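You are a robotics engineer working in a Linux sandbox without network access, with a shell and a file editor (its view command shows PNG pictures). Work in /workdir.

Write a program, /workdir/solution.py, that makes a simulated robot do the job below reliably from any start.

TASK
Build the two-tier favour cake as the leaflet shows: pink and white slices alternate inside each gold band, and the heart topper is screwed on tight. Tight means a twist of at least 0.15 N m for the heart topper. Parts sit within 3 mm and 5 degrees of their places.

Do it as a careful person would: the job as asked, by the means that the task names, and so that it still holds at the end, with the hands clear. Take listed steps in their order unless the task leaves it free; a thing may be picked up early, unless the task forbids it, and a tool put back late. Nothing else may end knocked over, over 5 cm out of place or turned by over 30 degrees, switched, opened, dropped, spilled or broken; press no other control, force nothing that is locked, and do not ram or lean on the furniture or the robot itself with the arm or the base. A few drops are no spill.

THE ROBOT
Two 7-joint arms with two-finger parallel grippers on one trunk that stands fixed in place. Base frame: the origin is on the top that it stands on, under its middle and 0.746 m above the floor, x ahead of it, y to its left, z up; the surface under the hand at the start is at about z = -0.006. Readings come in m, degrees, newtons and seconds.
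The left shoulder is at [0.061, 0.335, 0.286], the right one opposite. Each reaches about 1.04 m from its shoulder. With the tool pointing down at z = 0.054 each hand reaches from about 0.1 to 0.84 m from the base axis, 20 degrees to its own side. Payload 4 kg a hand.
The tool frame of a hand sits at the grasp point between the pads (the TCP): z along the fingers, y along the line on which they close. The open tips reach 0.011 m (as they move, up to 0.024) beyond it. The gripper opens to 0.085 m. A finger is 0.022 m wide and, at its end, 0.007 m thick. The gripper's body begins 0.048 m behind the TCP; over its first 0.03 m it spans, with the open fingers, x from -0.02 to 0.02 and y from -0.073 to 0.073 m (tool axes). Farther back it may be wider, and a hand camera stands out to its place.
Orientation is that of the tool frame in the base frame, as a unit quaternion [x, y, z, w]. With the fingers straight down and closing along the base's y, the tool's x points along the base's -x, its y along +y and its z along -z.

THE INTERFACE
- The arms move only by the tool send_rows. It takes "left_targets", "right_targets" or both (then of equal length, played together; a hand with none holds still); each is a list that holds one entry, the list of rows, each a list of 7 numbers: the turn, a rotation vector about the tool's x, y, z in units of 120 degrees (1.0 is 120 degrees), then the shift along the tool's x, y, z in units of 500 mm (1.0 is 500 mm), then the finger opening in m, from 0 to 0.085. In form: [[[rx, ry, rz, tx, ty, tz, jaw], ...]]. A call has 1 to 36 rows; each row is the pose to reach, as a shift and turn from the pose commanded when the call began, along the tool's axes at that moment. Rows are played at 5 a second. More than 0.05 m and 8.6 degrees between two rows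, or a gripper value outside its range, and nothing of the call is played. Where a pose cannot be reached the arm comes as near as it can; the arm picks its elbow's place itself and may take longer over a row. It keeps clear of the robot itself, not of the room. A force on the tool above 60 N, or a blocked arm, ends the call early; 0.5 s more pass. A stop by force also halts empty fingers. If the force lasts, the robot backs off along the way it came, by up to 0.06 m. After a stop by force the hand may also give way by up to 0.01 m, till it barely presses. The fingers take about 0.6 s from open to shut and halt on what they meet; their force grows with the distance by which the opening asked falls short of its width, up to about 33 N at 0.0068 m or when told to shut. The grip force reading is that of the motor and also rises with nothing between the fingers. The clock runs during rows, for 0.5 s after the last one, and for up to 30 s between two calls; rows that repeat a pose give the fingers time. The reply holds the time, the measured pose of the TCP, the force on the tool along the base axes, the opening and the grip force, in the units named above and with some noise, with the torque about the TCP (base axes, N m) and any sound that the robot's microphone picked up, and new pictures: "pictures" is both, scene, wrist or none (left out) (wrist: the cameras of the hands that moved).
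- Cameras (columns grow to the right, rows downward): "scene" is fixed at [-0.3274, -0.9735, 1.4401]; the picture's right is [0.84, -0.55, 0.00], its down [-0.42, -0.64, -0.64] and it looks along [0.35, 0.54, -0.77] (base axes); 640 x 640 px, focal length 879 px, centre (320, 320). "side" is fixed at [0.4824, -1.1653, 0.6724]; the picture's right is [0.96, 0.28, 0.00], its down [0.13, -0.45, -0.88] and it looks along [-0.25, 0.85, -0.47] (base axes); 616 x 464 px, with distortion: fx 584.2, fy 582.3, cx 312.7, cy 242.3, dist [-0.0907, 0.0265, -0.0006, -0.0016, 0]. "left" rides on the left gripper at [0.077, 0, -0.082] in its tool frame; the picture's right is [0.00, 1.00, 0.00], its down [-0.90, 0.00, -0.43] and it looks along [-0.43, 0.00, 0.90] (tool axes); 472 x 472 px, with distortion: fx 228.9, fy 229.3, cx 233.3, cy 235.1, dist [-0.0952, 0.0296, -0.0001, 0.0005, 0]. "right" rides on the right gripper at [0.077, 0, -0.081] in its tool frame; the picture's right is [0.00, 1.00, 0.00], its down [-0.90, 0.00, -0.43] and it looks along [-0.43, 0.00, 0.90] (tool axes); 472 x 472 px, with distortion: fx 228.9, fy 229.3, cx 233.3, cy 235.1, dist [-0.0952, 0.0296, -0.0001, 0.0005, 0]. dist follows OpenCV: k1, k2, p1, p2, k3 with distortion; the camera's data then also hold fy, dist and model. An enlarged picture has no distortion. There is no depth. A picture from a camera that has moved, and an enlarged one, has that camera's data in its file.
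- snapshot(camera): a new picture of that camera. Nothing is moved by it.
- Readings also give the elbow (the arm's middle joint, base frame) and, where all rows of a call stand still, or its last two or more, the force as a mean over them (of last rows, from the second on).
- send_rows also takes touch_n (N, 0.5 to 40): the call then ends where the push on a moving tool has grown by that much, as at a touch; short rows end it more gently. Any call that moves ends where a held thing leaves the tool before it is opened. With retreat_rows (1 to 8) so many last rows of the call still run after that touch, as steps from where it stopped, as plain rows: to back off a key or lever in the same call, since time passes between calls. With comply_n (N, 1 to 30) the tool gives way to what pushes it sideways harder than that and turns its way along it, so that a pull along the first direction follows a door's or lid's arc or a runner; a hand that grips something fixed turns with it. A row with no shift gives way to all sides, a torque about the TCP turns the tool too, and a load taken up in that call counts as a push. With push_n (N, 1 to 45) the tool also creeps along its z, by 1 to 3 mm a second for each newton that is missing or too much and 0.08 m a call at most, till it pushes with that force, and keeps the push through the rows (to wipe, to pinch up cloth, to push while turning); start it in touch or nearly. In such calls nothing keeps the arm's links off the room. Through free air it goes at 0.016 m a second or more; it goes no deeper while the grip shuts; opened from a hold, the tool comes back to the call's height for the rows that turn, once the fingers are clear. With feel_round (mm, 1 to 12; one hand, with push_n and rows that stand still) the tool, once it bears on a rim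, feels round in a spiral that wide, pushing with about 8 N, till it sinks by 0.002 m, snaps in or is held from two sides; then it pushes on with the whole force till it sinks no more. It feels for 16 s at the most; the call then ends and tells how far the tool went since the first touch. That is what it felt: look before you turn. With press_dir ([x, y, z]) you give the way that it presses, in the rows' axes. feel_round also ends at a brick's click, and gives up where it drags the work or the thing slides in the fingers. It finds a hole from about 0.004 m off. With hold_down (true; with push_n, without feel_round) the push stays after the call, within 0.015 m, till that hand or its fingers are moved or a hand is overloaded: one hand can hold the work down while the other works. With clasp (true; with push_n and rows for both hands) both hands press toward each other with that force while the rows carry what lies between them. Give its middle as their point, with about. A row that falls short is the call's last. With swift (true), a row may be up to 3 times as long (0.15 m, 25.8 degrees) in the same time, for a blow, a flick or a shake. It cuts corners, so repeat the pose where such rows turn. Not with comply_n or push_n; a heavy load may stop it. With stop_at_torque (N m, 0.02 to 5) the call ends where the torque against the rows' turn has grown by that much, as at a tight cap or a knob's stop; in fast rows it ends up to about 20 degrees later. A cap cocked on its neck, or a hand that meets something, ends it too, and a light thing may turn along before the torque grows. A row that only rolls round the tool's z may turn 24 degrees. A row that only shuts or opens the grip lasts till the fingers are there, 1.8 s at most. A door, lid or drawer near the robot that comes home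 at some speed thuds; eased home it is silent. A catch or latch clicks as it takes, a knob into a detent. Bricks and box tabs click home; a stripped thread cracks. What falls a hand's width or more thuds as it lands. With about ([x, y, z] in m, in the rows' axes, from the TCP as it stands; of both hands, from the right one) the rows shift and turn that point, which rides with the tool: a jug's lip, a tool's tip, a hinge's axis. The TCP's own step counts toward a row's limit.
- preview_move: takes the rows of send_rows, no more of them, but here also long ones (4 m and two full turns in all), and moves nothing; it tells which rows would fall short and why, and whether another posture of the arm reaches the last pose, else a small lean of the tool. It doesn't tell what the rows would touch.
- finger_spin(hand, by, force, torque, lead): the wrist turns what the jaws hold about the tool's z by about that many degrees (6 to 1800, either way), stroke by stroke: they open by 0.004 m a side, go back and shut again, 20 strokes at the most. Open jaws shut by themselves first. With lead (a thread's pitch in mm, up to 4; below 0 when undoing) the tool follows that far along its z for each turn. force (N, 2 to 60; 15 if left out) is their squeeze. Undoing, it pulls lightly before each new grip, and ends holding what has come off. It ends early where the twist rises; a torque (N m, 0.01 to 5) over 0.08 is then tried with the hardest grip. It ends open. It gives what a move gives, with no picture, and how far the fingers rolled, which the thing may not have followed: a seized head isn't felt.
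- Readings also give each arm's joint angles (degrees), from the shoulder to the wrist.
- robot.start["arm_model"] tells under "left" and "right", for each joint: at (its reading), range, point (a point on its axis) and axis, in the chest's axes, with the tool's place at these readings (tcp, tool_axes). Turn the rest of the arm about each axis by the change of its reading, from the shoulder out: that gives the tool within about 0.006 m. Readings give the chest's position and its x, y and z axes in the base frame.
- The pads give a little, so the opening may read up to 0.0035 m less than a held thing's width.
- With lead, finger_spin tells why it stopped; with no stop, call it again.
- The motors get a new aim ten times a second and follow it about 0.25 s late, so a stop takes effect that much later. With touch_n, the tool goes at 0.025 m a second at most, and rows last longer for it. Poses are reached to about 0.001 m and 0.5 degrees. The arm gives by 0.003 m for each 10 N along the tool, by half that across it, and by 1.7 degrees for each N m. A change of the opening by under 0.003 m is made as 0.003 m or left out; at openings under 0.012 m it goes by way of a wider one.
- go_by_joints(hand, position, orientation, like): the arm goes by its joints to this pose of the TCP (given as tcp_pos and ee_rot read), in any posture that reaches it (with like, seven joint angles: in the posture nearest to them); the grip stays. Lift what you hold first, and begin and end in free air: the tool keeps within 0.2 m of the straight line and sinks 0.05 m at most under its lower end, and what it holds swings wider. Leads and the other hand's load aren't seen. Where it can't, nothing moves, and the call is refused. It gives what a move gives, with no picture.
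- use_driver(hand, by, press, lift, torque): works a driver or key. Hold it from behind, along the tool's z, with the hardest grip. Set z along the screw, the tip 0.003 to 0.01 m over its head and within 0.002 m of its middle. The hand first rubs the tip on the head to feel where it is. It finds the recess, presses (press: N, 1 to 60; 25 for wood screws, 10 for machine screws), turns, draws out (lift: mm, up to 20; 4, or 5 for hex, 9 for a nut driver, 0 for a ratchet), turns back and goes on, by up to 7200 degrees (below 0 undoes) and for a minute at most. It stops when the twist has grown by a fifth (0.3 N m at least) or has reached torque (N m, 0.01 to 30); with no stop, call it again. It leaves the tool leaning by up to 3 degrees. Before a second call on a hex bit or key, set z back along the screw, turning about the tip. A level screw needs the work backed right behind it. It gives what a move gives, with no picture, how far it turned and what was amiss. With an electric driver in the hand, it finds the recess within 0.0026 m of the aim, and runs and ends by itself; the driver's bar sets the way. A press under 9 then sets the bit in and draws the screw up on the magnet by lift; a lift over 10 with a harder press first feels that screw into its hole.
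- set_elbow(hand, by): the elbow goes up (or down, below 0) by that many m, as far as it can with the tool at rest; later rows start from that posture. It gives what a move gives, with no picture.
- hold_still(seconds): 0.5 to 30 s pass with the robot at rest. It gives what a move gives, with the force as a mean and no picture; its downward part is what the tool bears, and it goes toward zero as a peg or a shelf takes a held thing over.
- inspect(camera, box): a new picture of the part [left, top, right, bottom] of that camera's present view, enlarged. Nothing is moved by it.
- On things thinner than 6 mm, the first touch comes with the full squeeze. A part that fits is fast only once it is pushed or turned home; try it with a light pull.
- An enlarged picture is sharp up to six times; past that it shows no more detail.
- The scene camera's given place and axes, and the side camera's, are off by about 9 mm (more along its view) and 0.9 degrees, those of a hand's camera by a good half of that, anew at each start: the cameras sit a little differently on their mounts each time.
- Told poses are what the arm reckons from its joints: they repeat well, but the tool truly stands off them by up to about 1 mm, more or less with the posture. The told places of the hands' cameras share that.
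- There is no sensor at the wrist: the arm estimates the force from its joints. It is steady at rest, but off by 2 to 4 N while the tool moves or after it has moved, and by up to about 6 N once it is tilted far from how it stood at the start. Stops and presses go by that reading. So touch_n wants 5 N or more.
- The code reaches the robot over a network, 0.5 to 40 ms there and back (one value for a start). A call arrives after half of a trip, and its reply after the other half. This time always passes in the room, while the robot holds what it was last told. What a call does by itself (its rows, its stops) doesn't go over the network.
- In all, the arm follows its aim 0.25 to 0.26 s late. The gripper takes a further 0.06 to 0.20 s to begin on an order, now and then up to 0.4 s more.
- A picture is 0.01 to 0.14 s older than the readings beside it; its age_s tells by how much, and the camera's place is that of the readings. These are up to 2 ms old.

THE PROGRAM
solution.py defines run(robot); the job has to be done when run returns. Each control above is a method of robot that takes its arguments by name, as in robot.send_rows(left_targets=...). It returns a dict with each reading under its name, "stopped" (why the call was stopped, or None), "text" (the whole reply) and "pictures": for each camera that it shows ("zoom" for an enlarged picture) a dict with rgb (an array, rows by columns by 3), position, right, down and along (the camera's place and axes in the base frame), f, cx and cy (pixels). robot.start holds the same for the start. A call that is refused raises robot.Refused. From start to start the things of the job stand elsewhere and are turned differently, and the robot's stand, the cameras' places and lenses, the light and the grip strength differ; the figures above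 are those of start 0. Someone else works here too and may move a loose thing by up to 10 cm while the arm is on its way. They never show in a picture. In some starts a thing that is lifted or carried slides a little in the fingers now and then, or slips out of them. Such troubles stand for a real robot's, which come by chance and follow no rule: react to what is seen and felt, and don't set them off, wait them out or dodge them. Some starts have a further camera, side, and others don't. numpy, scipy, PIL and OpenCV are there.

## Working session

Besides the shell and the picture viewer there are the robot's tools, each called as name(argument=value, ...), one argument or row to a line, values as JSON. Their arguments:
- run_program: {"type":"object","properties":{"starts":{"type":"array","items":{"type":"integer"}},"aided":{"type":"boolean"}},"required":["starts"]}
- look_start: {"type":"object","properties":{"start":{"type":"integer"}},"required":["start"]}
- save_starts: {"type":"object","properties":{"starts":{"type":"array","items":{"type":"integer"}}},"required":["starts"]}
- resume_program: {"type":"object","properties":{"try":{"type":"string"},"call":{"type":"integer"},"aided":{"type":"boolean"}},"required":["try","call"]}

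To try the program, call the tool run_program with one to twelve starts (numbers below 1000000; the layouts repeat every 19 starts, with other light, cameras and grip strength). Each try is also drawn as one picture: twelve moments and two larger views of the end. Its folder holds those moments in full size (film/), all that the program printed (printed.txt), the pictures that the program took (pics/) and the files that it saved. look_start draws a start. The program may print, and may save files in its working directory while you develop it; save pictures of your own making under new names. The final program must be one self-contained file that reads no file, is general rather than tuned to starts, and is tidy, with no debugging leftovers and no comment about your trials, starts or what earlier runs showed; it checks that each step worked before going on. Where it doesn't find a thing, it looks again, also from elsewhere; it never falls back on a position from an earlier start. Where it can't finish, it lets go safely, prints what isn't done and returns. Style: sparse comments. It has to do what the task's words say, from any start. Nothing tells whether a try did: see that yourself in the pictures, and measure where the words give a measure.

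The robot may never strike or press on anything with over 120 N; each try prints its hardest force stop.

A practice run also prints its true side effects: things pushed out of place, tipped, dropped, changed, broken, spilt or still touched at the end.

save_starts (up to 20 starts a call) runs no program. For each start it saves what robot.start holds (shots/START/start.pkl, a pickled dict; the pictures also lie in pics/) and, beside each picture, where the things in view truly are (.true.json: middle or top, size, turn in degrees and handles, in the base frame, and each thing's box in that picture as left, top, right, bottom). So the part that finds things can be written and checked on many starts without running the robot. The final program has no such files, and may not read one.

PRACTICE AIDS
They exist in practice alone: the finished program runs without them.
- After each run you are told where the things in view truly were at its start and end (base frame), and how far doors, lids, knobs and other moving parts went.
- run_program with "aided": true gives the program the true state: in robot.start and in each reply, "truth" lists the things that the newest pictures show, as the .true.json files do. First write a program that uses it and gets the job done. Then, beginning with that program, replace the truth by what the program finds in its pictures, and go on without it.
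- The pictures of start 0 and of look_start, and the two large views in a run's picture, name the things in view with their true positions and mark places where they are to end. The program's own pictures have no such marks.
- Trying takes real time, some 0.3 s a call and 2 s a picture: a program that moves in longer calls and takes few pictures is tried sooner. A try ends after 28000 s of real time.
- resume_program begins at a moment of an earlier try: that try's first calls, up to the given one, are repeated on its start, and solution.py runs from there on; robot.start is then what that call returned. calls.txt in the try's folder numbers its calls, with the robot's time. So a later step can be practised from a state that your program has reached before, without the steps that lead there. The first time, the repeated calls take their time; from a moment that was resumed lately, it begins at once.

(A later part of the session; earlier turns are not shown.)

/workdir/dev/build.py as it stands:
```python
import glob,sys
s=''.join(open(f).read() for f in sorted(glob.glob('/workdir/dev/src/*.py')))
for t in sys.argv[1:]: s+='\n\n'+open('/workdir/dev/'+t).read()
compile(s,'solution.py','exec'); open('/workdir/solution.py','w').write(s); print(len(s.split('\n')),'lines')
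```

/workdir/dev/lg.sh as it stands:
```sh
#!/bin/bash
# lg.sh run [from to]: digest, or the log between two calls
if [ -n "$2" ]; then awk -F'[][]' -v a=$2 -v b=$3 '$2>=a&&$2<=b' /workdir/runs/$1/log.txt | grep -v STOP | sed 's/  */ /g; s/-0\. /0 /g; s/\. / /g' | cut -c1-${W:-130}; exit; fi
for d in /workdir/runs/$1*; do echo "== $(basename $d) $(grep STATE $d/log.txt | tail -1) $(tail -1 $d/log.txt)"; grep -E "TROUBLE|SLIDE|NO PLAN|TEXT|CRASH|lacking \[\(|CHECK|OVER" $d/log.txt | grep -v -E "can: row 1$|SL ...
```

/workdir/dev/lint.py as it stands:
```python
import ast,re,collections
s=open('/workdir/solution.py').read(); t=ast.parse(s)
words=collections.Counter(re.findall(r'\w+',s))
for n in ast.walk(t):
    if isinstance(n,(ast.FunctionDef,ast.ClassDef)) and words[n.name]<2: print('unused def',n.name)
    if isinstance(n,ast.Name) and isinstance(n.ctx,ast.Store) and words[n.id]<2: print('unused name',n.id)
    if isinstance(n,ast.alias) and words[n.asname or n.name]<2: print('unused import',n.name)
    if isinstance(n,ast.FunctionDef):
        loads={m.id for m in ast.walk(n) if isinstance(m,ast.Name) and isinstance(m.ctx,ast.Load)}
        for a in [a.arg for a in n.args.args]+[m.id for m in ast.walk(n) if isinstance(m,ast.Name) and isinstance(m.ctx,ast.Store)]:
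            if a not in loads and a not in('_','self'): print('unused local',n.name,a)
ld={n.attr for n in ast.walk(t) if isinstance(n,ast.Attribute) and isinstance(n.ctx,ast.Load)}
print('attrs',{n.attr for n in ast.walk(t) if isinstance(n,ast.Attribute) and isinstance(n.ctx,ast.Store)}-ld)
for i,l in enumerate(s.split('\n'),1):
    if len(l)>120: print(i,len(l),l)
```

run_program(
  starts=[84,85,86,87,88,89,90,91,92,93,94,95],
)

```text
start 84: the program ran to its end; ended at 1116 s after 609 calls; force stops 0; side effects: none; picture: runs/050_start84/film.png
truly, at the start (base frame, m): cake board middle [0.273, -0.072, 0.075], turned -83.0 degrees; long white pillar middle [0.396, -0.39, 0.031], turned -94.0 degrees; large gold band middle [0.446, -0.266, 0.008], turned -82.0 degrees; silver tier plate middle [0.437, 0.061, 0.01], turned -82.0 degrees; short pink pillar middle [0.324, -0.422, 0.016], turned -95.0 degrees; small gold band middle [0.449, -0.273, 0.007], turned -74.0 degrees; large pink cake slice middle [0.111, -0.05, 0.027], turned -115.0 degrees; large white cake slice middle [0.134, 0.236, 0.027], turned -68.0 degrees; large pink cake slice middle [0.118, 0.06, 0.027], turned -52.0 degrees; large white cake slice middle [0.253, 0.071, 0.027], turned -78.0 degrees; large pink cake slice middle [0.259, 0.306, 0.027], turned -93.0 degrees; large white cake slice middle [0.266, 0.201, 0.027], turned -78.0 degrees; large pink cake slice middle [0.384, 0.189, 0.027], turned -82.0 degrees; large white cake slice middle [0.371, 0.292, 0.027], turned -95.0 degrees; small pink cake slice middle [0.173, -0.235, 0.022], turned -63.0 degrees; small white cake slice middle [0.12, -0.144, 0.022], turned -81.0 degrees
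truly, at the end (base frame, m): cake board middle [0.273, -0.071, 0.075], turned -82.0 degrees; long white pillar middle [0.272, -0.071, 0.048], turned -86.0 degrees; large gold band middle [0.272, -0.072, 0.022], turned -105.0 degrees; silver tier plate middle [0.272, -0.071, 0.092], turned 134.0 degrees; short pink pillar middle [0.272, -0.072, 0.122], turned -87.0 degrees; small gold band middle [0.272, -0.071, 0.094], turned -144.0 degrees; large pink cake slice middle [0.278, -0.118, 0.044], turned -172.0 degrees; large white cake slice middle [0.3, -0.034, 0.044], turned -37.0 degrees; large pink cake slice middle [0.265, -0.025, 0.044], turned 8.0 degrees; large white cake slice middle [0.235, -0.043, 0.044], turned 53.0 degrees; large pink cake slice middle [0.319, -0.065, 0.044], turned -82.0 degrees; large white cake slice middle [0.309, -0.1, 0.044], turned -127.0 degrees; large pink cake slice middle [0.226, -0.078, 0.044], turned 98.0 degrees; large white cake slice middle [0.244, -0.109, 0.044], turned 143.0 degrees; small pink cake slice middle [0.304, -0.067, 0.112], turned -82.0 degrees; small white cake slice middle [0.283, -0.042, 0.112], turned -22.0 degrees

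start 85: the program ran to its end; ended at 960 s after 532 calls; force stops 0; side effects: none; picture: runs/050_start85/film.png
truly, at the start (base frame, m): cake board middle [0.26, 0.06, 0.073], turned -95.0 degrees; long white pillar middle [0.357, -0.286, 0.03], turned -109.0 degrees; large gold band middle [0.396, -0.157, 0.007], turned -94.0 degrees; silver tier plate middle [0.439, 0.062, 0.008], turned -94.0 degrees; short pink pillar middle [0.298, -0.341, 0.015], turned -98.0 degrees; small gold band middle [0.383, -0.173, 0.006], turned -101.0 degrees; large pink cake slice middle [0.112, 0.168, 0.026], turned -76.0 degrees; large white cake slice middle [0.177, 0.436, 0.026], turned -69.0 degrees; large pink cake slice middle [0.221, 0.244, 0.026], turned -72.0 degrees; large white cake slice middle [0.426, 0.199, 0.026], turned -106.0 degrees; large pink cake slice middle [0.306, 0.426, 0.026], turned -86.0 degrees; large white cake slice middle [0.291, 0.338, 0.026], turned -88.0 degrees; large pink cake slice middle [0.426, 0.283, 0.026], turned -96.0 degrees; large white cake slice middle [0.395, 0.401, 0.026], turned -101.0 degrees; small pink cake slice middle [0.134, -0.126, 0.021], turned -99.0 degrees; small white cake slice middle [0.106, 0.025, 0.021], turned -67.0 degrees
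truly, at the end (base frame, m): cake board middle [0.261, 0.059, 0.073], turned -94.0 degrees; long white pillar middle [0.262, 0.06, 0.047], turned -110.0 degrees; large gold band middle [0.261, 0.059, 0.02], turned 39.0 degrees; silver tier plate middle [0.261, 0.059, 0.091], turned 53.0 degrees; short pink pillar middle [0.261, 0.06, 0.12], turned -146.0 degrees; small gold band middle [0.261, 0.059, 0.093], turned 38.0 degrees; large pink cake slice middle [0.264, 0.106, 0.043], turned -3.0 degrees; large white cake slice middle [0.293, 0.024, 0.043], turned -138.0 degrees; large pink cake slice middle [0.259, 0.012, 0.043], turned 177.0 degrees; large white cake slice middle [0.227, 0.028, 0.043], turned 132.0 degrees; large pink cake slice middle [0.309, 0.057, 0.043], turned -93.0 degrees; large white cake slice middle [0.297, 0.091, 0.043], turned -47.0 degrees; large pink cake slice middle [0.215, 0.061, 0.043], turned 87.0 degrees; large white cake slice middle [0.231, 0.093, 0.043], turned 43.0 degrees; small pink cake slice middle [0.243, 0.031, 0.111], turned 147.0 degrees; small white cake slice middle [0.279, 0.087, 0.111], turned -33.0 degrees

start 86: the program ran to its end; ended at 980 s after 538 calls; force stops 0; side effects: none; picture: runs/050_start86/film.png
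truly, at the start (base frame, m): cake board middle [0.268, -0.093, 0.073], turned -84.0 degrees; long white pillar middle [0.356, -0.494, 0.03], turned -72.0 degrees; large gold band middle [0.445, -0.276, 0.007], turned -82.0 degrees; silver tier plate middle [0.431, 0.043, 0.008], turned -80.0 degrees; short pink pillar middle [0.294, -0.492, 0.015], turned -92.0 degrees; small gold band middle [0.426, -0.292, 0.006], turned -74.0 degrees; large pink cake slice middle [0.209, 0.054, 0.026], turned -79.0 degrees; large white cake slice middle [0.063, 0.176, 0.026], turned -64.0 degrees; large pink cake slice middle [0.181, 0.16, 0.026], turned -76.0 degrees; large white cake slice middle [0.306, 0.07, 0.026], turned -68.0 degrees; large pink cake slice middle [0.195, 0.271, 0.026], turned -84.0 degrees; large white cake slice middle [0.277, 0.169, 0.026], turned -69.0 degrees; large pink cake slice middle [0.399, 0.164, 0.026], turned -101.0 degrees; large white cake slice middle [0.295, 0.285, 0.026], turned -64.0 degrees; small pink cake slice middle [0.185, -0.31, 0.021], turned -88.0 degrees; small white cake slice middle [0.244, -0.257, 0.021], turned -101.0 degrees
truly, at the end (base frame, m): cake board middle [0.267, -0.092, 0.073], turned -83.0 degrees; long white pillar middle [0.267, -0.091, 0.047], turned -62.0 degrees; large gold band middle [0.266, -0.092, 0.02], turned -102.0 degrees; silver tier plate middle [0.268, -0.091, 0.091], turned -115.0 degrees; short pink pillar middle [0.267, -0.091, 0.121], turned -82.0 degrees; small gold band middle [0.268, -0.092, 0.093], turned -117.0 degrees; large pink cake slice middle [0.274, -0.138, 0.043], turned -170.0 degrees; large pink cake slice middle [0.259, -0.046, 0.043], turned 10.0 degrees; large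 white cake slice middle [0.228, -0.065, 0.043], turned 55.0 degrees; large pink cake slice middle [0.313, -0.084, 0.043], turned -80.0 degrees; large white cake slice middle [0.239, -0.13, 0.043], turned 145.0 degrees; large pink cake slice middle [0.22, -0.101, 0.043], turned 100.0 degrees; large white cake slice middle [0.293, -0.054, 0.043], turned -35.0 degrees; small pink cake slice middle [0.257, -0.123, 0.111], turned 160.0 degrees; small white cake slice middle [0.29, -0.117, 0.111], turned -140.0 degrees; small pink cake slice middle [0.299, -0.085, 0.111], turned -81.0 degrees

start 87: the program ran to its end; ended at 1239 s after 699 calls; force stops 0; side effects: none; picture: runs/050_start87/film.png
truly, at the start (base frame, m): cake board middle [0.249, -0.087, 0.073], turned -81.0 degrees; long white pillar middle [0.373, -0.437, 0.03], turned -54.0 degrees; large gold band middle [0.408, -0.283, 0.007], turned -85.0 degrees; silver tier plate middle [0.415, 0.032, 0.008], turned -86.0 degrees; short pink pillar middle [0.295, -0.435, 0.015], turned -49.0 degrees; small gold band middle [0.398, -0.289, 0.006], turned -81.0 degrees; large pink cake slice middle [0.132, 0.062, 0.026], turned -81.0 degrees; large white cake slice middle [0.169, 0.254, 0.026], turned -70.0 degrees; large pink cake slice middle [0.188, 0.163, 0.026], turned -81.0 degrees; large white cake slice middle [0.251, 0.068, 0.026], turned -101.0 degrees; large pink cake slice middle [0.269, 0.256, 0.026], turned -76.0 degrees; large white cake slice middle [0.283, 0.169, 0.026], turned -86.0 degrees; large pink cake slice middle [0.393, 0.171, 0.026], turned -96.0 degrees; large white cake slice middle [0.367, 0.285, 0.026], turned -65.0 degrees; small pink cake slice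 middle [0.103, -0.236, 0.021], turned -105.0 degrees; small white cake slice middle [0.18, -0.273, 0.021], turned -78.0 degrees
truly, at the end (base frame, m): cake board middle [0.248, -0.086, 0.073], turned -81.0 degrees; long white pillar middle [0.247, -0.086, 0.047], turned -50.0 degrees; large gold band middle [0.247, -0.087, 0.02], turned -96.0 degrees; silver tier plate middle [0.248, -0.088, 0.091], turned -111.0 degrees; short pink pillar middle [0.248, -0.088, 0.12], turned -17.0 degrees; small gold band middle [0.249, -0.086, 0.093], turned -114.0 degrees; large pink cake slice middle [0.251, -0.133, 0.043], turned -176.0 degrees; large white cake slice middle [0.278, -0.052, 0.043], turned -41.0 degrees; large pink cake slice middle [0.244, -0.04, 0.043], turned 5.0 degrees; large white cake slice middle [0.283, -0.117, 0.043], turned -130.0 degrees; large pink cake slice middle [0.294, -0.084, 0.043], turned -86.0 degrees; large white cake slice middle [0.213, -0.056, 0.043], turned 50.0 degrees; large pink cake slice middle [0.201, -0.09, 0.043], turned 95.0 degrees; large white cake slice middle [0.217, -0.122, 0.043], turned 139.0 degrees; small pink cake slice middle [0.281, -0.083, 0.111], turned -86.0 degrees; small white cake slice middle [0.263, -0.056, 0.111], turned -25.0 degrees

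start 88: the program ran to its end; ended at 924 s after 531 calls; force stops 0; side effects: none; picture: runs/050_start88/film.png
truly, at the start (base frame, m): cake board middle [0.278, -0.06, 0.067], turned -83.0 degrees; long white pillar middle [0.423, -0.381, 0.023], turned -113.0 degrees; large gold band middle [0.437, -0.256, 0.0], turned -83.0 degrees; silver tier plate middle [0.43, 0.071, 0.002], turned -83.0 degrees; short pink pillar middle [0.25, -0.42, 0.008], turned -76.0 degrees; small gold band middle [0.446, -0.233, -0.001], turned -81.0 degrees; large pink cake slice middle [0.115, 0.023, 0.019], turned -90.0 degrees; large white cake slice middle [0.089, 0.143, 0.019], turned -96.0 degrees; large pink cake slice middle [0.186, 0.154, 0.019], turned -99.0 degrees; large white cake slice middle [0.308, 0.09, 0.019], turned -90.0 degrees; large pink cake slice middle [0.188, 0.306, 0.019], turned -81.0 degrees; large white cake slice middle [0.279, 0.212, 0.019], turned -77.0 degrees; large pink cake slice middle [0.379, 0.193, 0.019], turned -87.0 degrees; large white cake slice middle [0.374, 0.314, 0.019], turned -87.0 degrees; small pink cake slice middle [0.144, -0.238, 0.014], turned -102.0 degrees; small white cake slice middle [0.231, -0.224, 0.014], turned -82.0 degrees
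truly, at the end (base frame, m): cake board middle [0.279, -0.058, 0.067], turned -82.0 degrees; long white pillar middle [0.279, -0.058, 0.04], turned -123.0 degrees; large gold band middle [0.278, -0.059, 0.014], turned -120.0 degrees; silver tier plate middle [0.279, -0.058, 0.085], turned 14.0 degrees; short pink pillar middle [0.279, -0.058, 0.114], turned -107.0 degrees; small gold band middle [0.279, -0.058, 0.086], turned -145.0 degrees; large pink cake slice middle [0.273, -0.013, 0.036], turned 7.0 degrees; large white cake slice middle [0.308, -0.021, 0.036], turned -38.0 degrees; large pink cake slice middle [0.231, -0.065, 0.036], turned 97.0 degrees; large white cake slice middle [0.242, -0.03, 0.036], turned 52.0 degrees; large pink cake slice middle [0.326, -0.053, 0.036], turned -83.0 degrees; large white cake slice middle [0.315, -0.088, 0.036], turned -128.0 degrees; large pink cake slice middle [0.284, -0.105, 0.036], turned -173.0 degrees; large white cake slice middle [0.25, -0.095, 0.036], turned 142.0 degrees; small pink cake slice middle [0.312, -0.054, 0.104], turned -84.0 degrees; small white cake slice middle [0.298, -0.084, 0.104], turned -144.0 degrees

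start 89: the program ran to its end; ended at 978 s after 564 calls; force stops 0; side effects: none; picture: runs/050_start89/film.png
truly, at the start (base frame, m): cake board middle [0.242, 0.008, 0.07], turned -86.0 degrees; long white pillar middle [0.439, -0.346, 0.026], turned -83.0 degrees; large gold band middle [0.431, -0.178, 0.003], turned -82.0 degrees; silver tier plate middle [0.421, 0.091, 0.005], turned -84.0 degrees; short pink pillar middle [0.371, -0.374, 0.011], turned -73.0 degrees; small gold band middle [0.425, -0.18, 0.002], turned -70.0 degrees; large pink cake slice middle [0.194, 0.16, 0.022], turned -81.0 degrees; large white cake slice middle [0.084, 0.198, 0.022], turned -102.0 degrees; large pink cake slice middle [0.187, 0.245, 0.022], turned -91.0 degrees; large white cake slice middle [0.284, 0.161, 0.022], turned -82.0 degrees; large pink cake slice middle [0.194, 0.335, 0.022], turned -86.0 degrees; large white cake slice middle [0.282, 0.264, 0.022], turned -88.0 degrees; large pink cake slice middle [0.433, 0.265, 0.022], turned -82.0 degrees; large white cake slice middle [0.344, 0.394, 0.022], turned -54.0 degrees; small pink cake slice middle [0.147, -0.174, 0.017], turned -101.0 degrees; small white cake slice middle [0.213, -0.149, 0.017], turned -76.0 degrees
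truly, at the end (base frame, m): cake board middle [0.242, 0.009, 0.07], turned -84.0 degrees; long white pillar middle [0.241, 0.009, 0.043], turned -149.0 degrees; large gold band middle [0.242, 0.008, 0.017], turned -29.0 degrees; silver tier plate middle [0.242, 0.009, 0.088], turned -119.0 degrees; short pink pillar middle [0.242, 0.01, 0.117], turned -59.0 degrees; small gold band middle [0.242, 0.009, 0.089], turned -24.0 degrees; large pink cake slice middle [0.234, 0.055, 0.039], turned 9.0 degrees; large white cake slice middle [0.269, 0.046, 0.039], turned -36.0 degrees; large pink cake slice middle [0.288, 0.017, 0.039], turned -81.0 degrees; large white cake slice middle [0.215, -0.029, 0.039], turned 144.0 degrees; large pink cake slice middle [0.196, 0.001, 0.039], turned 99.0 degrees; large white cake slice middle [0.28, -0.018, 0.039], turned -126.0 degrees; large pink cake slice middle [0.25, -0.037, 0.039], turned -171.0 degrees; large white cake slice middle [0.204, 0.036, 0.039], turned 54.0 degrees; small pink cake slice middle [0.231, -0.021, 0.107], turned 160.0 degrees; small white cake slice middle [0.263, -0.016, 0.107], turned -140.0 degrees

start 90: the program ran to its end; ended at 961 s after 550 calls; force stops 0; side effects: none; picture: runs/050_start90/film.png
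truly, at the start (base frame, m): cake board middle [0.289, -0.071, 0.072], turned -83.0 degrees; long white pillar middle [0.3, -0.451, 0.028], turned -52.0 degrees; large gold band middle [0.449, -0.267, 0.005], turned -83.0 degrees; silver tier plate middle [0.461, -0.021, 0.007], turned -78.0 degrees; short pink pillar middle [0.451, -0.445, 0.013], turned -84.0 degrees; small gold band middle [0.429, -0.257, 0.004], turned -100.0 degrees; large pink cake slice middle [0.172, 0.074, 0.025], turned -85.0 degrees; large white cake slice middle [0.118, 0.24, 0.025], turned -72.0 degrees; large pink cake slice middle [0.177, 0.161, 0.025], turned -77.0 degrees; large white cake slice middle [0.331, 0.09, 0.025], turned -61.0 degrees; large pink cake slice middle [0.268, 0.298, 0.025], turned -81.0 degrees; large white cake slice middle [0.272, 0.205, 0.025], turned -97.0 degrees; large pink cake slice middle [0.451, 0.105, 0.025], turned -99.0 degrees; large white cake slice middle [0.39, 0.223, 0.025], turned -108.0 degrees; small pink cake slice middle [0.207, -0.307, 0.02], turned -94.0 degrees; small white cake slice middle [0.148, -0.143, 0.02], turned -64.0 degrees
truly, at the end (base frame, m): cake board middle [0.289, -0.07, 0.072], turned -83.0 degrees; long white pillar middle [0.289, -0.07, 0.045], turned -47.0 degrees; large gold band middle [0.289, -0.069, 0.019], turned -17.0 degrees; silver tier plate middle [0.29, -0.07, 0.09], turned 137.0 degrees; short pink pillar middle [0.289, -0.07, 0.119], turned -81.0 degrees; small gold band middle [0.29, -0.07, 0.091], turned -151.0 degrees; large pink cake slice middle [0.294, -0.116, 0.042], turned -174.0 degrees; large white cake slice middle [0.319, -0.034, 0.042], turned -39.0 degrees; large pink cake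 slice middle [0.285, -0.024, 0.042], turned 6.0 degrees; large white cake slice middle [0.251, -0.04, 0.042], turned 51.0 degrees; large pink cake slice middle [0.242, -0.075, 0.042], turned 96.0 degrees; large white cake slice middle [0.326, -0.1, 0.042], turned -129.0 degrees; large pink cake slice middle [0.335, -0.066, 0.042], turned -84.0 degrees; large white cake slice middle [0.26, -0.106, 0.042], turned 141.0 degrees; small pink cake slice middle [0.271, -0.043, 0.109], turned 35.0 degrees; small white cake slice middle [0.304, -0.04, 0.109], turned -25.0 degrees

start 91: the program ran to its end; ended at 980 s after 554 calls; force stops 0; side effects: none; picture: runs/050_start91/film.png
truly, at the start (base frame, m): cake board middle [0.294, -0.051, 0.068], turned -80.0 degrees; long white pillar middle [0.476, -0.396, 0.024], turned -50.0 degrees; large gold band middle [0.471, -0.226, 0.001], turned -78.0 degrees; silver tier plate middle [0.438, 0.099, 0.003], turned -78.0 degrees; short pink pillar middle [0.42, -0.399, 0.009], turned -61.0 degrees; small gold band middle [0.453, -0.222, 0.0], turned -68.0 degrees; large pink cake slice middle [0.175, 0.087, 0.02], turned -66.0 degrees; large white cake slice middle [0.088, 0.214, 0.02], turned -97.0 degrees; large pink cake slice middle [0.195, 0.182, 0.02], turned -82.0 degrees; large white cake slice middle [0.291, 0.097, 0.02], turned -72.0 degrees; large pink cake slice middle [0.228, 0.283, 0.02], turned -98.0 degrees; large white cake slice middle [0.286, 0.199, 0.02], turned -78.0 degrees; large pink cake slice middle [0.383, 0.23, 0.02], turned -87.0 degrees; large white cake slice middle [0.37, 0.352, 0.02], turned -63.0 degrees; small pink cake slice middle [0.189, -0.266, 0.015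], turned -94.0 degrees; small white cake slice middle [0.109, -0.091, 0.015], turned -39.0 degrees
truly, at the end (base frame, m): cake board middle [0.294, -0.051, 0.068], turned -79.0 degrees; long white pillar middle [0.294, -0.051, 0.041], turned -137.0 degrees; large gold band middle [0.294, -0.051, 0.015], turned -34.0 degrees; silver tier plate middle [0.294, -0.052, 0.086], turned 102.0 degrees; short pink pillar middle [0.294, -0.052, 0.115], turned -17.0 degrees; small gold band middle [0.293, -0.052, 0.087], turned -45.0 degrees; large pink cake slice middle [0.281, -0.007, 0.037], turned 14.0 degrees; large white cake slice middle [0.317, -0.013, 0.037], turned -31.0 degrees; large pink cake slice middle [0.339, -0.041, 0.037], turned -76.0 degrees; large white cake slice middle [0.252, -0.027, 0.037], turned 58.0 degrees; large pink cake slice middle [0.247, -0.063, 0.037], turned 104.0 degrees; large white cake slice middle [0.334, -0.075, 0.037], turned -121.0 degrees; large pink cake slice middle [0.305, -0.098, 0.037], turned -165.0 degrees; large white cake slice middle [0.27, -0.091, 0.037], turned 149.0 degrees; small pink cake slice middle [0.325, -0.044, 0.105], turned -77.0 degrees; small white cake slice middle [0.303, -0.021, 0.105], turned -18.0 degrees

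start 92: the program ran to its end; ended at 981 s after 544 calls; force stops 0; side effects: none; picture: runs/050_start92/film.png
truly, at the start (base frame, m): cake board middle [0.248, 0.08, 0.068], turned -106.0 degrees; long white pillar middle [0.343, -0.323, 0.025], turned -109.0 degrees; large gold band middle [0.336, -0.155, 0.002], turned -104.0 degrees; silver tier plate middle [0.449, 0.152, 0.003], turned -104.0 degrees; short pink pillar middle [0.119, -0.258, 0.01], turned -76.0 degrees; small gold band middle [0.333, -0.167, 0.001], turned -117.0 degrees; large pink cake slice middle [0.228, 0.257, 0.021], turned -100.0 degrees; large white cake slice middle [0.18, 0.444, 0.021], turned -111.0 degrees; large pink cake slice middle [0.193, 0.351, 0.021], turned -97.0 degrees; large white cake slice middle [0.311, 0.237, 0.021], turned -105.0 degrees; large pink cake slice middle [0.365, 0.43, 0.021], turned -73.0 degrees; large white cake slice middle [0.32, 0.337, 0.021], turned -118.0 degrees; large pink cake slice middle [0.418, 0.286, 0.021], turned -116.0 degrees; large white cake slice middle [0.492, 0.361, 0.021], turned -98.0 degrees; small pink cake slice middle [0.079, -0.039, 0.016], turned -119.0 degrees; small white cake slice middle [0.085, 0.051, 0.016], turned -102.0 degrees
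truly, at the end (base frame, m): cake board middle [0.25, 0.08, 0.068], turned -102.0 degrees; large gold band middle [0.25, 0.08, 0.015], turned 51.0 degrees; silver tier plate middle [0.25, 0.079, 0.086], turned 4.0 degrees; short pink pillar middle [0.249, 0.079, 0.115], turned -149.0 degrees; small gold band middle [0.25, 0.079, 0.087], turned 44.0 degrees; large pink cake slice middle [0.296, 0.071, 0.038], turned -100.0 degrees; large white cake slice middle [0.212, 0.052, 0.038], turned 125.0 degrees; large pink cake slice middle [0.242, 0.034, 0.038], turned 170.0 degrees; large white cake slice middle [0.278, 0.041, 0.038], turned -145.0 degrees; large pink cake slice middle [0.204, 0.087, 0.038], turned 80.0 degrees; large white cake slice middle [0.224, 0.118, 0.038], turned 35.0 degrees; large pink cake slice middle [0.258, 0.126, 0.038], turned -10.0 degrees; large white cake slice middle [0.288, 0.106, 0.038], turned -55.0 degrees; small pink cake slice middle [0.229, 0.054, 0.106], turned 140.0 degrees; small white cake slice middle [0.217, 0.085, 0.106], turned 80.0 degrees; small pink cake slice middle [0.239, 0.11, 0.106], turned 20.0 degrees

start 93: the program ran to its end; ended at 1106 s after 599 calls; force stops 0; side effects: none; picture: runs/050_start93/film.png
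truly, at the start (base frame, m): cake board middle [0.215, 0.136, 0.076], turned -97.0 degrees; long white pillar middle [0.206, -0.283, 0.032], turned -115.0 degrees; large gold band middle [0.346, -0.104, 0.009], turned -96.0 degrees; silver tier plate middle [0.403, 0.186, 0.011], turned -93.0 degrees; short pink pillar middle [0.149, -0.161, 0.017], turned -114.0 degrees; small gold band middle [0.354, -0.104, 0.008], turned -98.0 degrees; large pink cake slice middle [0.171, 0.288, 0.029], turned -96.0 degrees; large white cake slice middle [0.185, 0.502, 0.029], turned -62.0 degrees; large pink cake slice middle [0.177, 0.389, 0.029], turned -99.0 degrees; large white cake slice middle [0.273, 0.274, 0.029], turned -101.0 degrees; large pink cake slice middle [0.28, 0.46, 0.029], turned -104.0 degrees; large white cake slice middle [0.298, 0.371, 0.029], turned -82.0 degrees; large pink cake slice middle [0.445, 0.307, 0.029], turned -114.0 degrees; large white cake slice middle [0.438, 0.456, 0.029], turned -101.0 degrees; small pink cake slice middle [0.155, -0.084, 0.024], turned -106.0 degrees; small white cake slice middle [0.101, -0.019, 0.024], turned -89.0 degrees
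truly, at the end (base frame, m): cake board middle [0.215, 0.136, 0.076], turned -97.0 degrees; long white pillar middle [0.214, 0.136, 0.049], turned -166.0 degrees; large gold band middle [0.215, 0.137, 0.023], turned 77.0 degrees; silver tier plate middle [0.215, 0.136, 0.094], turned 170.0 degrees; short pink pillar middle [0.215, 0.136, 0.123], turned -151.0 degrees; small gold band middle [0.215, 0.136, 0.095], turned -37.0 degrees; large pink cake slice middle [0.262, 0.131, 0.046], turned -94.0 degrees; large white cake slice middle [0.245, 0.1, 0.046], turned -141.0 degrees; large pink cake slice middle [0.169, 0.141, 0.046], turned 84.0 degrees; large white cake slice middle [0.252, 0.166, 0.046], turned -51.0 degrees; large pink cake slice middle [0.21, 0.09, 0.046], turned 174.0 degrees; large white cake slice middle [0.179, 0.106, 0.046], turned 129.0 degrees; large pink cake slice middle [0.22, 0.182, 0.046], turned -6.0 degrees; large white cake slice middle [0.186, 0.172, 0.046], turned 39.0 degrees; small pink cake slice middle [0.202, 0.165, 0.114], turned 24.0 degrees; small white cake slice middle [0.236, 0.162, 0.114], turned -37.0 degrees

start 94: the program ran to its end; ended at 979 s after 542 calls; force stops 0; side effects: none; picture: runs/050_start94/film.png
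truly, at the start (base frame, m): cake board middle [0.255, 0.099, 0.067], turned -92.0 degrees; long white pillar middle [0.386, -0.295, 0.023], turned -112.0 degrees; large gold band middle [0.379, -0.121, 0.0], turned -92.0 degrees; silver tier plate middle [0.427, 0.164, 0.002], turned -92.0 degrees; short pink pillar middle [0.28, -0.315, 0.008], turned -92.0 degrees; small gold band middle [0.362, -0.122, -0.001], turned -90.0 degrees; large pink cake slice middle [0.102, 0.133, 0.019], turned -101.0 degrees; large white cake slice middle [0.213, 0.433, 0.019], turned -116.0 degrees; large pink cake slice middle [0.19, 0.284, 0.019], turned -75.0 degrees; large white cake slice middle [0.302, 0.239, 0.019], turned -100.0 degrees; large pink cake slice middle [0.31, 0.464, 0.019], turned -99.0 degrees; large white cake slice middle [0.3, 0.337, 0.019], turned -102.0 degrees; large pink cake slice middle [0.405, 0.304, 0.019], turned -67.0 degrees; large white cake slice middle [0.431, 0.401, 0.019], turned -88.0 degrees; small pink cake slice middle [0.112, -0.105, 0.014], turned -63.0 degrees; small white cake slice middle [0.115, -0.029, 0.014], turned -107.0 degrees
truly, at the end (base frame, m): cake board middle [0.255, 0.099, 0.067], turned -92.0 degrees; large gold band middle [0.256, 0.099, 0.014], turned 84.0 degrees; silver tier plate middle [0.256, 0.099, 0.085], turned -97.0 degrees; short pink pillar middle [0.256, 0.099, 0.114], turned -142.0 degrees; small gold band middle [0.256, 0.098, 0.086], turned 81.0 degrees; large pink cake slice middle [0.302, 0.095, 0.036], turned -94.0 degrees; large white cake slice middle [0.221, 0.068, 0.036], turned 132.0 degrees; large pink cake slice middle [0.253, 0.052, 0.036], turned 177.0 degrees; large white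 cake slice middle [0.291, 0.13, 0.036], turned -49.0 degrees; large pink cake slice middle [0.208, 0.102, 0.036], turned 86.0 degrees; large white cake slice middle [0.287, 0.064, 0.036], turned -139.0 degrees; large pink cake slice middle [0.259, 0.145, 0.036], turned -4.0 degrees; large white cake slice middle [0.224, 0.134, 0.036], turned 41.0 degrees; small pink cake slice middle [0.237, 0.071, 0.104], turned 146.0 degrees; small white cake slice middle [0.275, 0.125, 0.104], turned -34.0 degrees; small pink cake slice middle [0.242, 0.129, 0.104], turned 26.0 degrees

start 95: the program ran to its end; ended at 988 s after 547 calls; force stops 0; side effects: none; picture: runs/050_start95/film.png
truly, at the start (base frame, m): cake board middle [0.271, -0.012, 0.07], turned -93.0 degrees; long white pillar middle [0.398, -0.397, 0.027], turned -64.0 degrees; large gold band middle [0.394, -0.233, 0.004], turned -93.0 degrees; silver tier plate middle [0.444, 0.09, 0.005], turned -93.0 degrees; short pink pillar middle [0.15, -0.344, 0.012], turned -72.0 degrees; small gold band middle [0.374, -0.227, 0.003], turned -83.0 degrees; large pink cake slice middle [0.229, 0.135, 0.023], turned -99.0 degrees; large white cake slice middle [0.096, 0.223, 0.023], turned -97.0 degrees; large pink cake slice middle [0.213, 0.246, 0.023], turned -58.0 degrees; large white cake slice middle [0.321, 0.133, 0.023], turned -96.0 degrees; large pink cake slice middle [0.245, 0.369, 0.023], turned -114.0 degrees; large white cake slice middle [0.327, 0.267, 0.023], turned -90.0 degrees; large pink cake slice middle [0.446, 0.227, 0.023], turned -95.0 degrees; large white cake slice middle [0.433, 0.345, 0.023], turned -74.0 degrees; small pink cake slice middle [0.078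, -0.138, 0.018], turned -102.0 degrees; small white cake slice middle [0.189, -0.156, 0.018], turned -77.0 degrees
truly, at the end (base frame, m): cake board middle [0.27, -0.011, 0.07], turned -89.0 degrees; long white pillar middle [0.27, -0.011, 0.044], turned -63.0 degrees; large gold band middle [0.271, -0.011, 0.017], turned -16.0 degrees; silver tier plate middle [0.271, -0.011, 0.088], turned 58.0 degrees; short pink pillar middle [0.271, -0.011, 0.117], turned -58.0 degrees; small gold band middle [0.27, -0.011, 0.09], turned -30.0 degrees; large pink cake slice middle [0.273, -0.057, 0.04], turned -178.0 degrees; large white cake slice middle [0.304, 0.024, 0.04], turned -43.0 degrees; large pink cake slice middle [0.27, 0.036, 0.04], turned 2.0 degrees; large white cake slice middle [0.237, 0.021, 0.04], turned 47.0 degrees; large pink cake slice middle [0.224, -0.013, 0.04], turned 91.0 degrees; large white cake slice middle [0.239, -0.045, 0.04], turned 136.0 degrees; large pink cake slice middle [0.318, -0.01, 0.04], turned -89.0 degrees; large white cake slice middle [0.305, -0.043, 0.04], turned -133.0 degrees; small pink cake slice middle [0.255, -0.04, 0.108], turned 151.0 degrees; small white cake slice middle [0.287, 0.019, 0.108], turned -29.0 degrees
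```

```bash
cd /workdir/dev && for d in ../runs/050*; do echo "== $d $(cat $d/printed.txt | head -3)"; grep -E "TROUBLE|CRASH|CHECK|heard" $d/log.txt | grep -v "CHECK stray" | sed 's/  */ /g' | cut -c1-120 | head -8; grep "OVER [0-9]" $d/log.txt | tail -1 | sed 's/ | / /g; s/m0\./m/g' | cut -c1-200; done; cat > ends.py <<'E'
import sys,glob,cv2,numpy as np,os
L=[]
for d in sorted(glob.glob('/workdir/runs/'+sys.argv[1]+'_*')):
    f=sorted(glob.glob(d+'/pics/*_zoom.png'),key=lambda f:int(os.path.basename(f).split('_')[0]))[-1]
    im=cv2.resize(cv2.imread(f),(380,380),interpolation=cv2.INTER_AREA); cv2.putText(im,d.split('start')[-1],(5,18),0,.6,(0,255,255),2); L.append(im)
L+=[L[0]*0]*(-len(L)%4); cv2.imwrite('/tmp/m.png',np.vstack([np.hstack(L[i:i+4]) for i in range(0,len(L),4)]))
E
python ends.py 050
```

```text
== ../runs/050_start84 
[90] TROUBLE the white large slice is not where it was
[121] CHECK seated white large slice [-0.2 -0.6 -0. ] [ 0. 0. -5.1]
[121] CHECK seated white large slice [-0.2 -0.6 -0. ] [ 0. 0. -5.1]
[354] TROUBLE the right hand did not get there (stopped in row 6 (right hand): the held thing left the tool; the command
[603] CHECK tight
[608] OVER 0.9/-0.0/0.0 m67 0.6/0.2/0.6 m88 0.5/0.1/-0.2 m95 0.4/0.1/0.4 m87 1.5/0.0/0.3 m97 0.4/-0.0/-0.0 m95 1.3/0.0/0.2 m92 1.0/0.1/0.5 m97
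== ../runs/050_start85 
[526] CHECK tight
[531] OVER 0.7/-0.1/0.0 m67 0.7/-1.1/0.4 m94 1.1/-0.2/-0.1 m93 1.0/-0.3/-0.0 m92 1.1/-0.2/-0.2 m93 0.9/-0.2/-0.3 m92 0.7/-0.2/0.0 m86 0.9/-0.2/-0.2 m84
== ../runs/050_start86 
[532] CHECK tight
[537] OVER 1.2/-0.1/0.0 m62 0.3/-0.7/0.4 m66 1.0/-0.1/0.0 m89 0.9/-0.3/-0.2 m87 2.2/0.1/-1.2 m71 1.0/-0.2/-0.1 m83 0.7/-0.2/-0.4 m80 0.4/-0.3/-0.6 m79
== ../runs/050_start87 
[490] TROUBLE the right hand did not get there (stopped in row 6 (right hand): the held thing left the tool; the command
[502] CHECK shoved red heart topper
[502] TROUBLE the red heart topper cannot be reached
[629] CHECK tight
[649] CHECK reseated white small slice
[671] CHECK reseated white small slice
[692] CHECK reseated pink small slice
[698] OVER 0.3/-0.0/0.0 m66 1.9/-1.3/1.2 m92 1.7/-0.1/-1.3 m88 0.9/-0.3/-0.9 m95 1.9/-0.2/-0.0 m92 1.2/-0.3/-0.1 m95 0.3/-0.2/0.2 m81 0.3/-0.3/0.9 m94
== ../runs/050_start88 
[525] CHECK tight
[530] OVER 1.0/-0.1/0.0 m72 0.1/-0.7/0.6 m91 0.2/-0.0/-0.4 m95 0.6/0.0/-0.4 m95 0.8/-0.0/-0.4 m97 0.2/-0.0/-0.3 m88 0.5/-0.0/-0.2 m90 1.2/-0.1/-0.2 m95
== ../runs/050_start89 
[286] TROUBLE the pink short pillar is not where it was
[558] CHECK tight
[563] OVER 1.0/-0.1/0.0 m78 0.4/-0.0/0.4 m92 1.0/0.1/0.3 m91 0.1/0.1/0.5 m95 0.3/-0.0/0.5 m96 0.2/0.1/-0.1 m93 0.6/0.1/-0.5 m92 0.6/0.1/-0.9 m97
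== ../runs/050_start90 
[544] CHECK tight
[549] OVER 0.7/-0.0/0.0 m71 0.7/-0.7/1.2 m83 0.7/-0.1/-0.7 m95 1.1/-0.2/-0.1 m89 1.4/-0.1/-0.8 m96 1.1/-0.1/0.1 m97 1.3/-0.1/-0.7 m97 2.2/-0.1/-0.1 m92
== ../runs/050_start91 
[548] CHECK tight
[553] OVER 0.3/-0.0/0.0 m82 0.7/-0.6/0.8 m75 0.3/0.0/-0.3 m84 0.3/0.1/-0.0 m96 0.5/-0.0/-0.2 m98 0.2/0.1/-0.9 m95 0.5/-0.0/0.3 m89 1.0/0.0/0.3 m98
== ../runs/050_start92 
[538] CHECK tight
[543] OVER 0.7/-0.0/0.0 m62 0.1/-1.3/0.7 m87 1.7/-0.1/0.4 m96 1.7/-0.1/-0.2 m95 0.2/-0.2/0.1 m97 0.2/-0.2/-0.3 m93 0.8/-0.2/-0.3 m83 0.8/-0.1/-0.1 m96
== ../runs/050_start93 
[199] TROUBLE the white large slice is not where it was
[467] TROUBLE no heart topper is in sight
[499] TROUBLE there is no place to put the red heart topper down
[591] CHECK tight
[598] OVER 0.1/-0.1/0.0 m63 0.3/-1.0/0.5 m87 1.6/-0.2/-0.6 m85 0.3/-0.2/-0.1 m92 0.7/-0.3/-0.2 m93 0.1/-0.2/-0.2 m90 1.6/-0.1/-0.5 m64 0.3/-0.2/-0.5 m96
== ../runs/050_start94 
[536] CHECK tight
[541] OVER 0.4/-0.0/0.0 m77 0.3/-0.7/0.4 m89 1.0/-0.1/-0.2 m76 0.9/-0.2/-0.0 m89 0.9/-0.1/-0.1 m95 0.8/-0.1/-0.1 m93 0.5/-0.1/0.2 m88 0.7/-0.1/0.3 m90
== ../runs/050_start95 
[332] TROUBLE the white small slice is not where it was
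[541] CHECK tight
[546] OVER 0.2/-0.0/0.0 m64 1.2/-0.3/1.0 m81 1.3/-0.3/-0.2 m93 0.2/-0.3/-0.1 m96 0.8/-0.3/-0.4 m84 1.5/-0.4/-0.3 m87 1.4/-0.3/0.2 m86 0.5/-0.3/-0.5 m94
```

View /tmp/m.png

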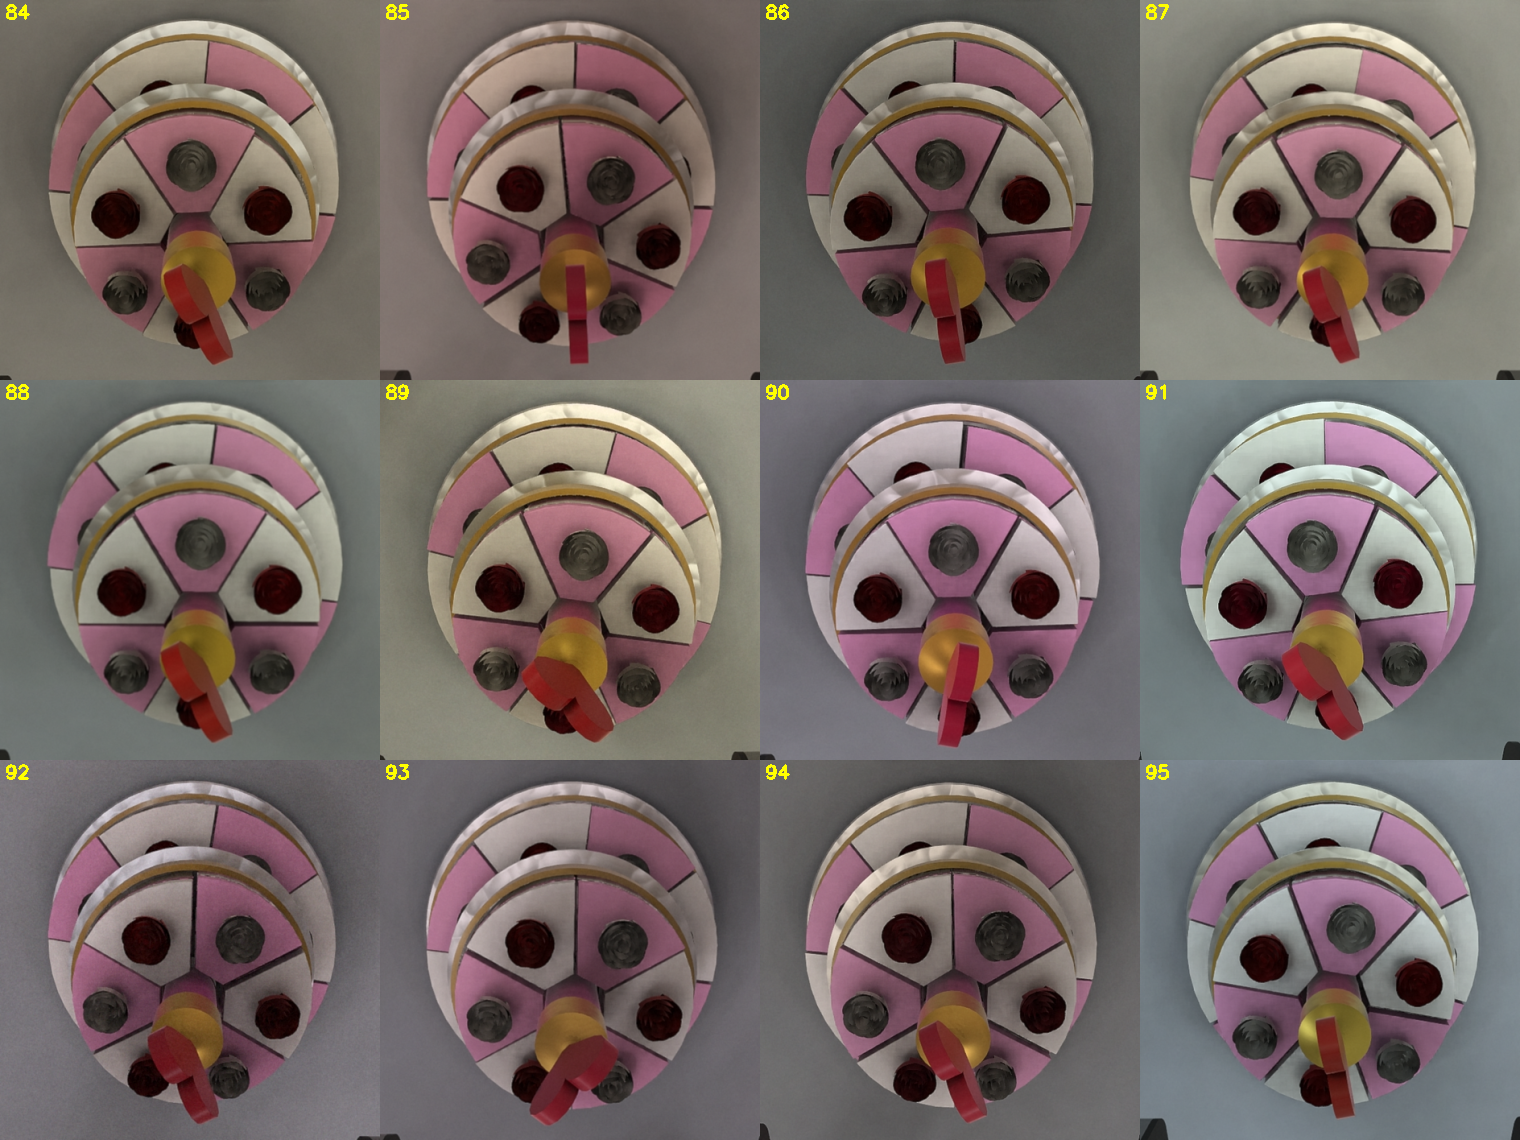

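```bash
cd /workdir/dev && grep -E "lacking" ../runs/050_start93/log.txt; ./lg.sh 050_start93 440 530 | grep -v -E "guarded|place_cake|measure_cake|elbow" | cut -c1-120| head -60; ./lg.sh 050_start87 618 698 | grep -E "twist|OVER|CHECK" | cut -c1-130
```

```text
[36] lacking []
[444] jaws 20.9 21.2 0.1 [-0.6 0.2 0.6]
[447] measure white small slice at [238.9 163.3 90 ] d [ 1.6 0 -0.2] [0 0 -0.6] m 0.98 s 0.83
[447] seated white small slice [ 1 -1.3 -0.2] [0 0 -0.6]
[447] STATE 447 1 19
[448] PLAN pink small slice left from [348.3 56.8] to [195.6 106.5 90.2] -126 facing 23 tilt -18 cost 0.9
[451] measure pink small slice at [348.8 57.1 -0.1] d [ 0.5 0.4 -0.2] [0 0 0.3] m 0.97 s 0.94
[453] measure pink small slice at [348.5 57.4 0.1] d [-0.3 0.3 0.2] [0 0 -0.1] m 0.91 s 0.88
[455] jaws 0.0 15.9 42.8 [-0.5 0.8 2 ]
[457] held pink small slice d [ 0.1 -0.3 0.1] [ 0 0 -0.2] m 0.92 s 0.70 
[459] held pink small slice d [0 0 -0.1] [0 0 -0.] m 0.93 s 0.70 
[464] jaws 20.9 21.2 0.0 [2 0.5 2.7]
[467] measure pink small slice at [195 105.6 90.2] d [ 0.4 0.5 0 ] [0 0 -0.1] m 0.96 s 0.88
[467] seated pink small slice [-0.6 0.1 0 ] [ 0 0 -0.1]
[467] STATE 467 0 20
[467] TROUBLE no heart topper is in sight
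[468] jaws 46.2 46.4 0.0 [1.2 0.6 0.9]
[480] TEXT left hand out of reach, approached as far as the arm can: row 1
[489] NO PLAN red heart topper [ 151.2 -289.8]
[490] PLAN red heart topper right from [ 151.2 -289.8] to [ 280 -120 -0.4] 30 facing -90 tilt -36 cost 3.1
[493] measure red heart topper at [ 151 -290.3 -0.5] d [-0.2 -0.6 0 ] [0 0 0.7] m 1.00 s 0.91
[495] measure red heart topper at [ 150.8 -290.2 -0.5] d [-0.2 0.2 0.1] [0 0 0.1] m 0.98 s 0.95
[497] jaws 0.0 35.1 42.8 [-0.4 1.1 2.6]
[499] held red heart topper d [0 0.3 0 ] [0 0 -0.] m 0.99 s 0.89 
[499] TROUBLE there is no place to put the red heart topper down
[503] held red heart topper d [0 0 0.] [ 0 -0.1 0 ] m 0.94 s 0.89 
[506] jaws 48.0 48.4 0.1 [-1.1 1.2 1.6]
[509] PLAN red heart topper right from [ 280 -120.] to [215.5 134.1 141.8] -6 facing 0 tilt 0 cost 1.7
[512] measure red heart topper at [ 279.8 -119.7 0.2] d [-0.2 0.3 0.5] [0 0 0.1] m 0.99 s 0.96
[514] measure red heart topper at [ 279.7 -119.4 0.2] d [-0.1 0.4 0 ] [0 0 -0.] m 0.98 s 0.94
[516] jaws 0.0 6.1 41.9 [-0.4 0.5 0.2]
[518] held red heart topper d [ 0 -0.5 0 ] [ 0 0 0.] m 0.88 s 0.46 
[520] held red heart topper d [ 0 0 -0.1] [0 0 0.2] m 0.90 s 0.45 
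[523] held red heart topper d [ 0.1 0 -0.1] [ 0 0 0.] m 0.84 s 0.46 
[618] twist 240 True tw -73.0 M 0.00 F [ 0.8 -0.9 2.4] w 6.1
[619] twist 2 False tw -74.1 M 0.12 F [ 0.9 -4.4 13.2] w 6.1
[620] twist 2 False tw -75.6 M 0.20 F [ 0.3 -3 14.3] w 6.1
[621] twist 2 False tw -76.9 M 0.24 F [-0.1 -3.3 12.7] w 6.1
[622] twist 2 False tw -78.7 M 0.14 F [-1.1 -2.7 15 ] w 6.3
[623] twist 2 False tw -79.7 M 0.17 F [-0.4 -3.4 12.7] w 6.3
[624] twist 2 False tw -81.2 M 0.20 F [ 1 -2.3 13.7] w 6.3
[625] twist 2 False tw -82.7 M 0.48 F [ 0.5 -2.8 13.1] w 6.3
[626] twist 2 False tw -83.8 M 0.48 F [-0.1 -2.6 12.2] w 6.3
[629] CHECK tight
[634] OVER turned 4.5
[634] OVER 0.1/-0.0/0.0 m0.66 | 0.8/-0.8/1.7 m0.76 | 1.5/-0.0/-1.4 m0.95 | 1.5/-0.1/-0.6 m0.93 | 0.7/-0.0/0.4 m0.60 | 2.4/-0.1/-2.
[649] CHECK reseated white small slice
[655] OVER turned 4.5
[655] OVER 0.2/-0.0/0.0 m0.71 | 1.0/-0.6/1.2 m0.79 | 1.6/-0.1/-1.4 m0.93 | 1.4/-0.2/-0.9 m0.93 | 2.8/-0.0/-1.8 m0.80 | 1.5/-0.2/0.
[671] CHECK reseated white small slice
[678] OVER turned 4.6
[678] OVER 0.2/-0.0/0.0 m0.56 | 0.6/-2.2/2.3 m0.71 | 0.7/-0.1/-1.4 m0.75 | 2.0/-0.2/-1.1 m0.80 | 1.2/-0.2/-0.2 m0.86 | 1.7/-0.1/-0
[692] CHECK reseated pink small slice
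[698] OVER turned 4.5
[698] OVER 0.3/-0.0/0.0 m0.66 | 1.9/-1.3/1.2 m0.92 | 1.7/-0.1/-1.3 m0.88 | 0.9/-0.3/-0.9 m0.95 | 1.9/-0.2/-0.0 m0.92 | 1.2/-0.3/-0
```

```bash
cd /workdir/dev && python build.py && python lint.py && cp ../solution.py final_051.py && grep -n -E "open\(|pickle|truth|print\(|import " ../solution.py; tail -50 ../solution.py
```

```text
1869 lines
unused def __str__
attrs set()
2:from collections import Counter
3:from contextlib import suppress
4:from copy import copy
5:from dataclasses import dataclass, replace
6:from functools import cache
7:from itertools import islice, product
9:import cv2
10:import numpy as np
11:from scipy import ndimage
12:from scipy.optimize import linear_sum_assignment
13:from scipy.spatial.transform import Rotation
1861:        print(f"Stopped, because {trouble}. Not done: {undone}.")
1868:            print(f"Not right: the {part} is off its place.")
            self.put_down(self.free_spots(part, self.free_seats(part.kind, part.colour)) + self.came_from)

    def undone(self):
        """The steps still to do, in the leaflet's order."""
        short = [k for k in STEPS if len(self.built(k)) < sum(n for (kind, _), n in STOCK.items() if kind is k)]
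        return short or [TOPPER] * (not self.tight)

    def build(self):
        self.survey()
        self.work_through(LARGE_SLICE)
        with suppress(Trouble):
            self.true_up(LARGE_SLICE)
        self.work_through(TOPPER)
        self.true_up(SMALL_SLICE)

    def work_through(self, last):
        trouble, most = None, 0
        while last in self.undone():
            if len(self.cake) > most:
                most, self.tries, self.tried = len(self.cake), 0, Counter()
            self.tries += 1
            if self.tries > PATIENCE:
                raise Trouble(trouble or f"no grip was found for the {self.undone()[0].name}")
            try:
                if trouble:
                    self.recover()
                    self.search(self.tries % 2 * 0.03)
                if self.built(TOPPER):
                    self.tighten()
                else:
                    self.add(self.undone()[0])
                trouble = None
            except (Trouble, self.robot.Refused) as error:
                trouble = str(error)


def run(robot):
    job = Job(robot)
    try:
        job.build()
    except (Trouble, robot.Refused) as trouble:
        undone = ", ".join(kind.name for kind in job.undone()) or "the last check"
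        print(f"Stopped, because {trouble}. Not done: {undone}.")
        with suppress(Trouble, robot.Refused):
            job.recover()
    with suppress(Trouble, robot.Refused):
        job.park(job.arm)
    for part in job.cake[1:]:
        if job.miss(part) > 1.3:
            print(f"Not right: the {part} is off its place.")
```

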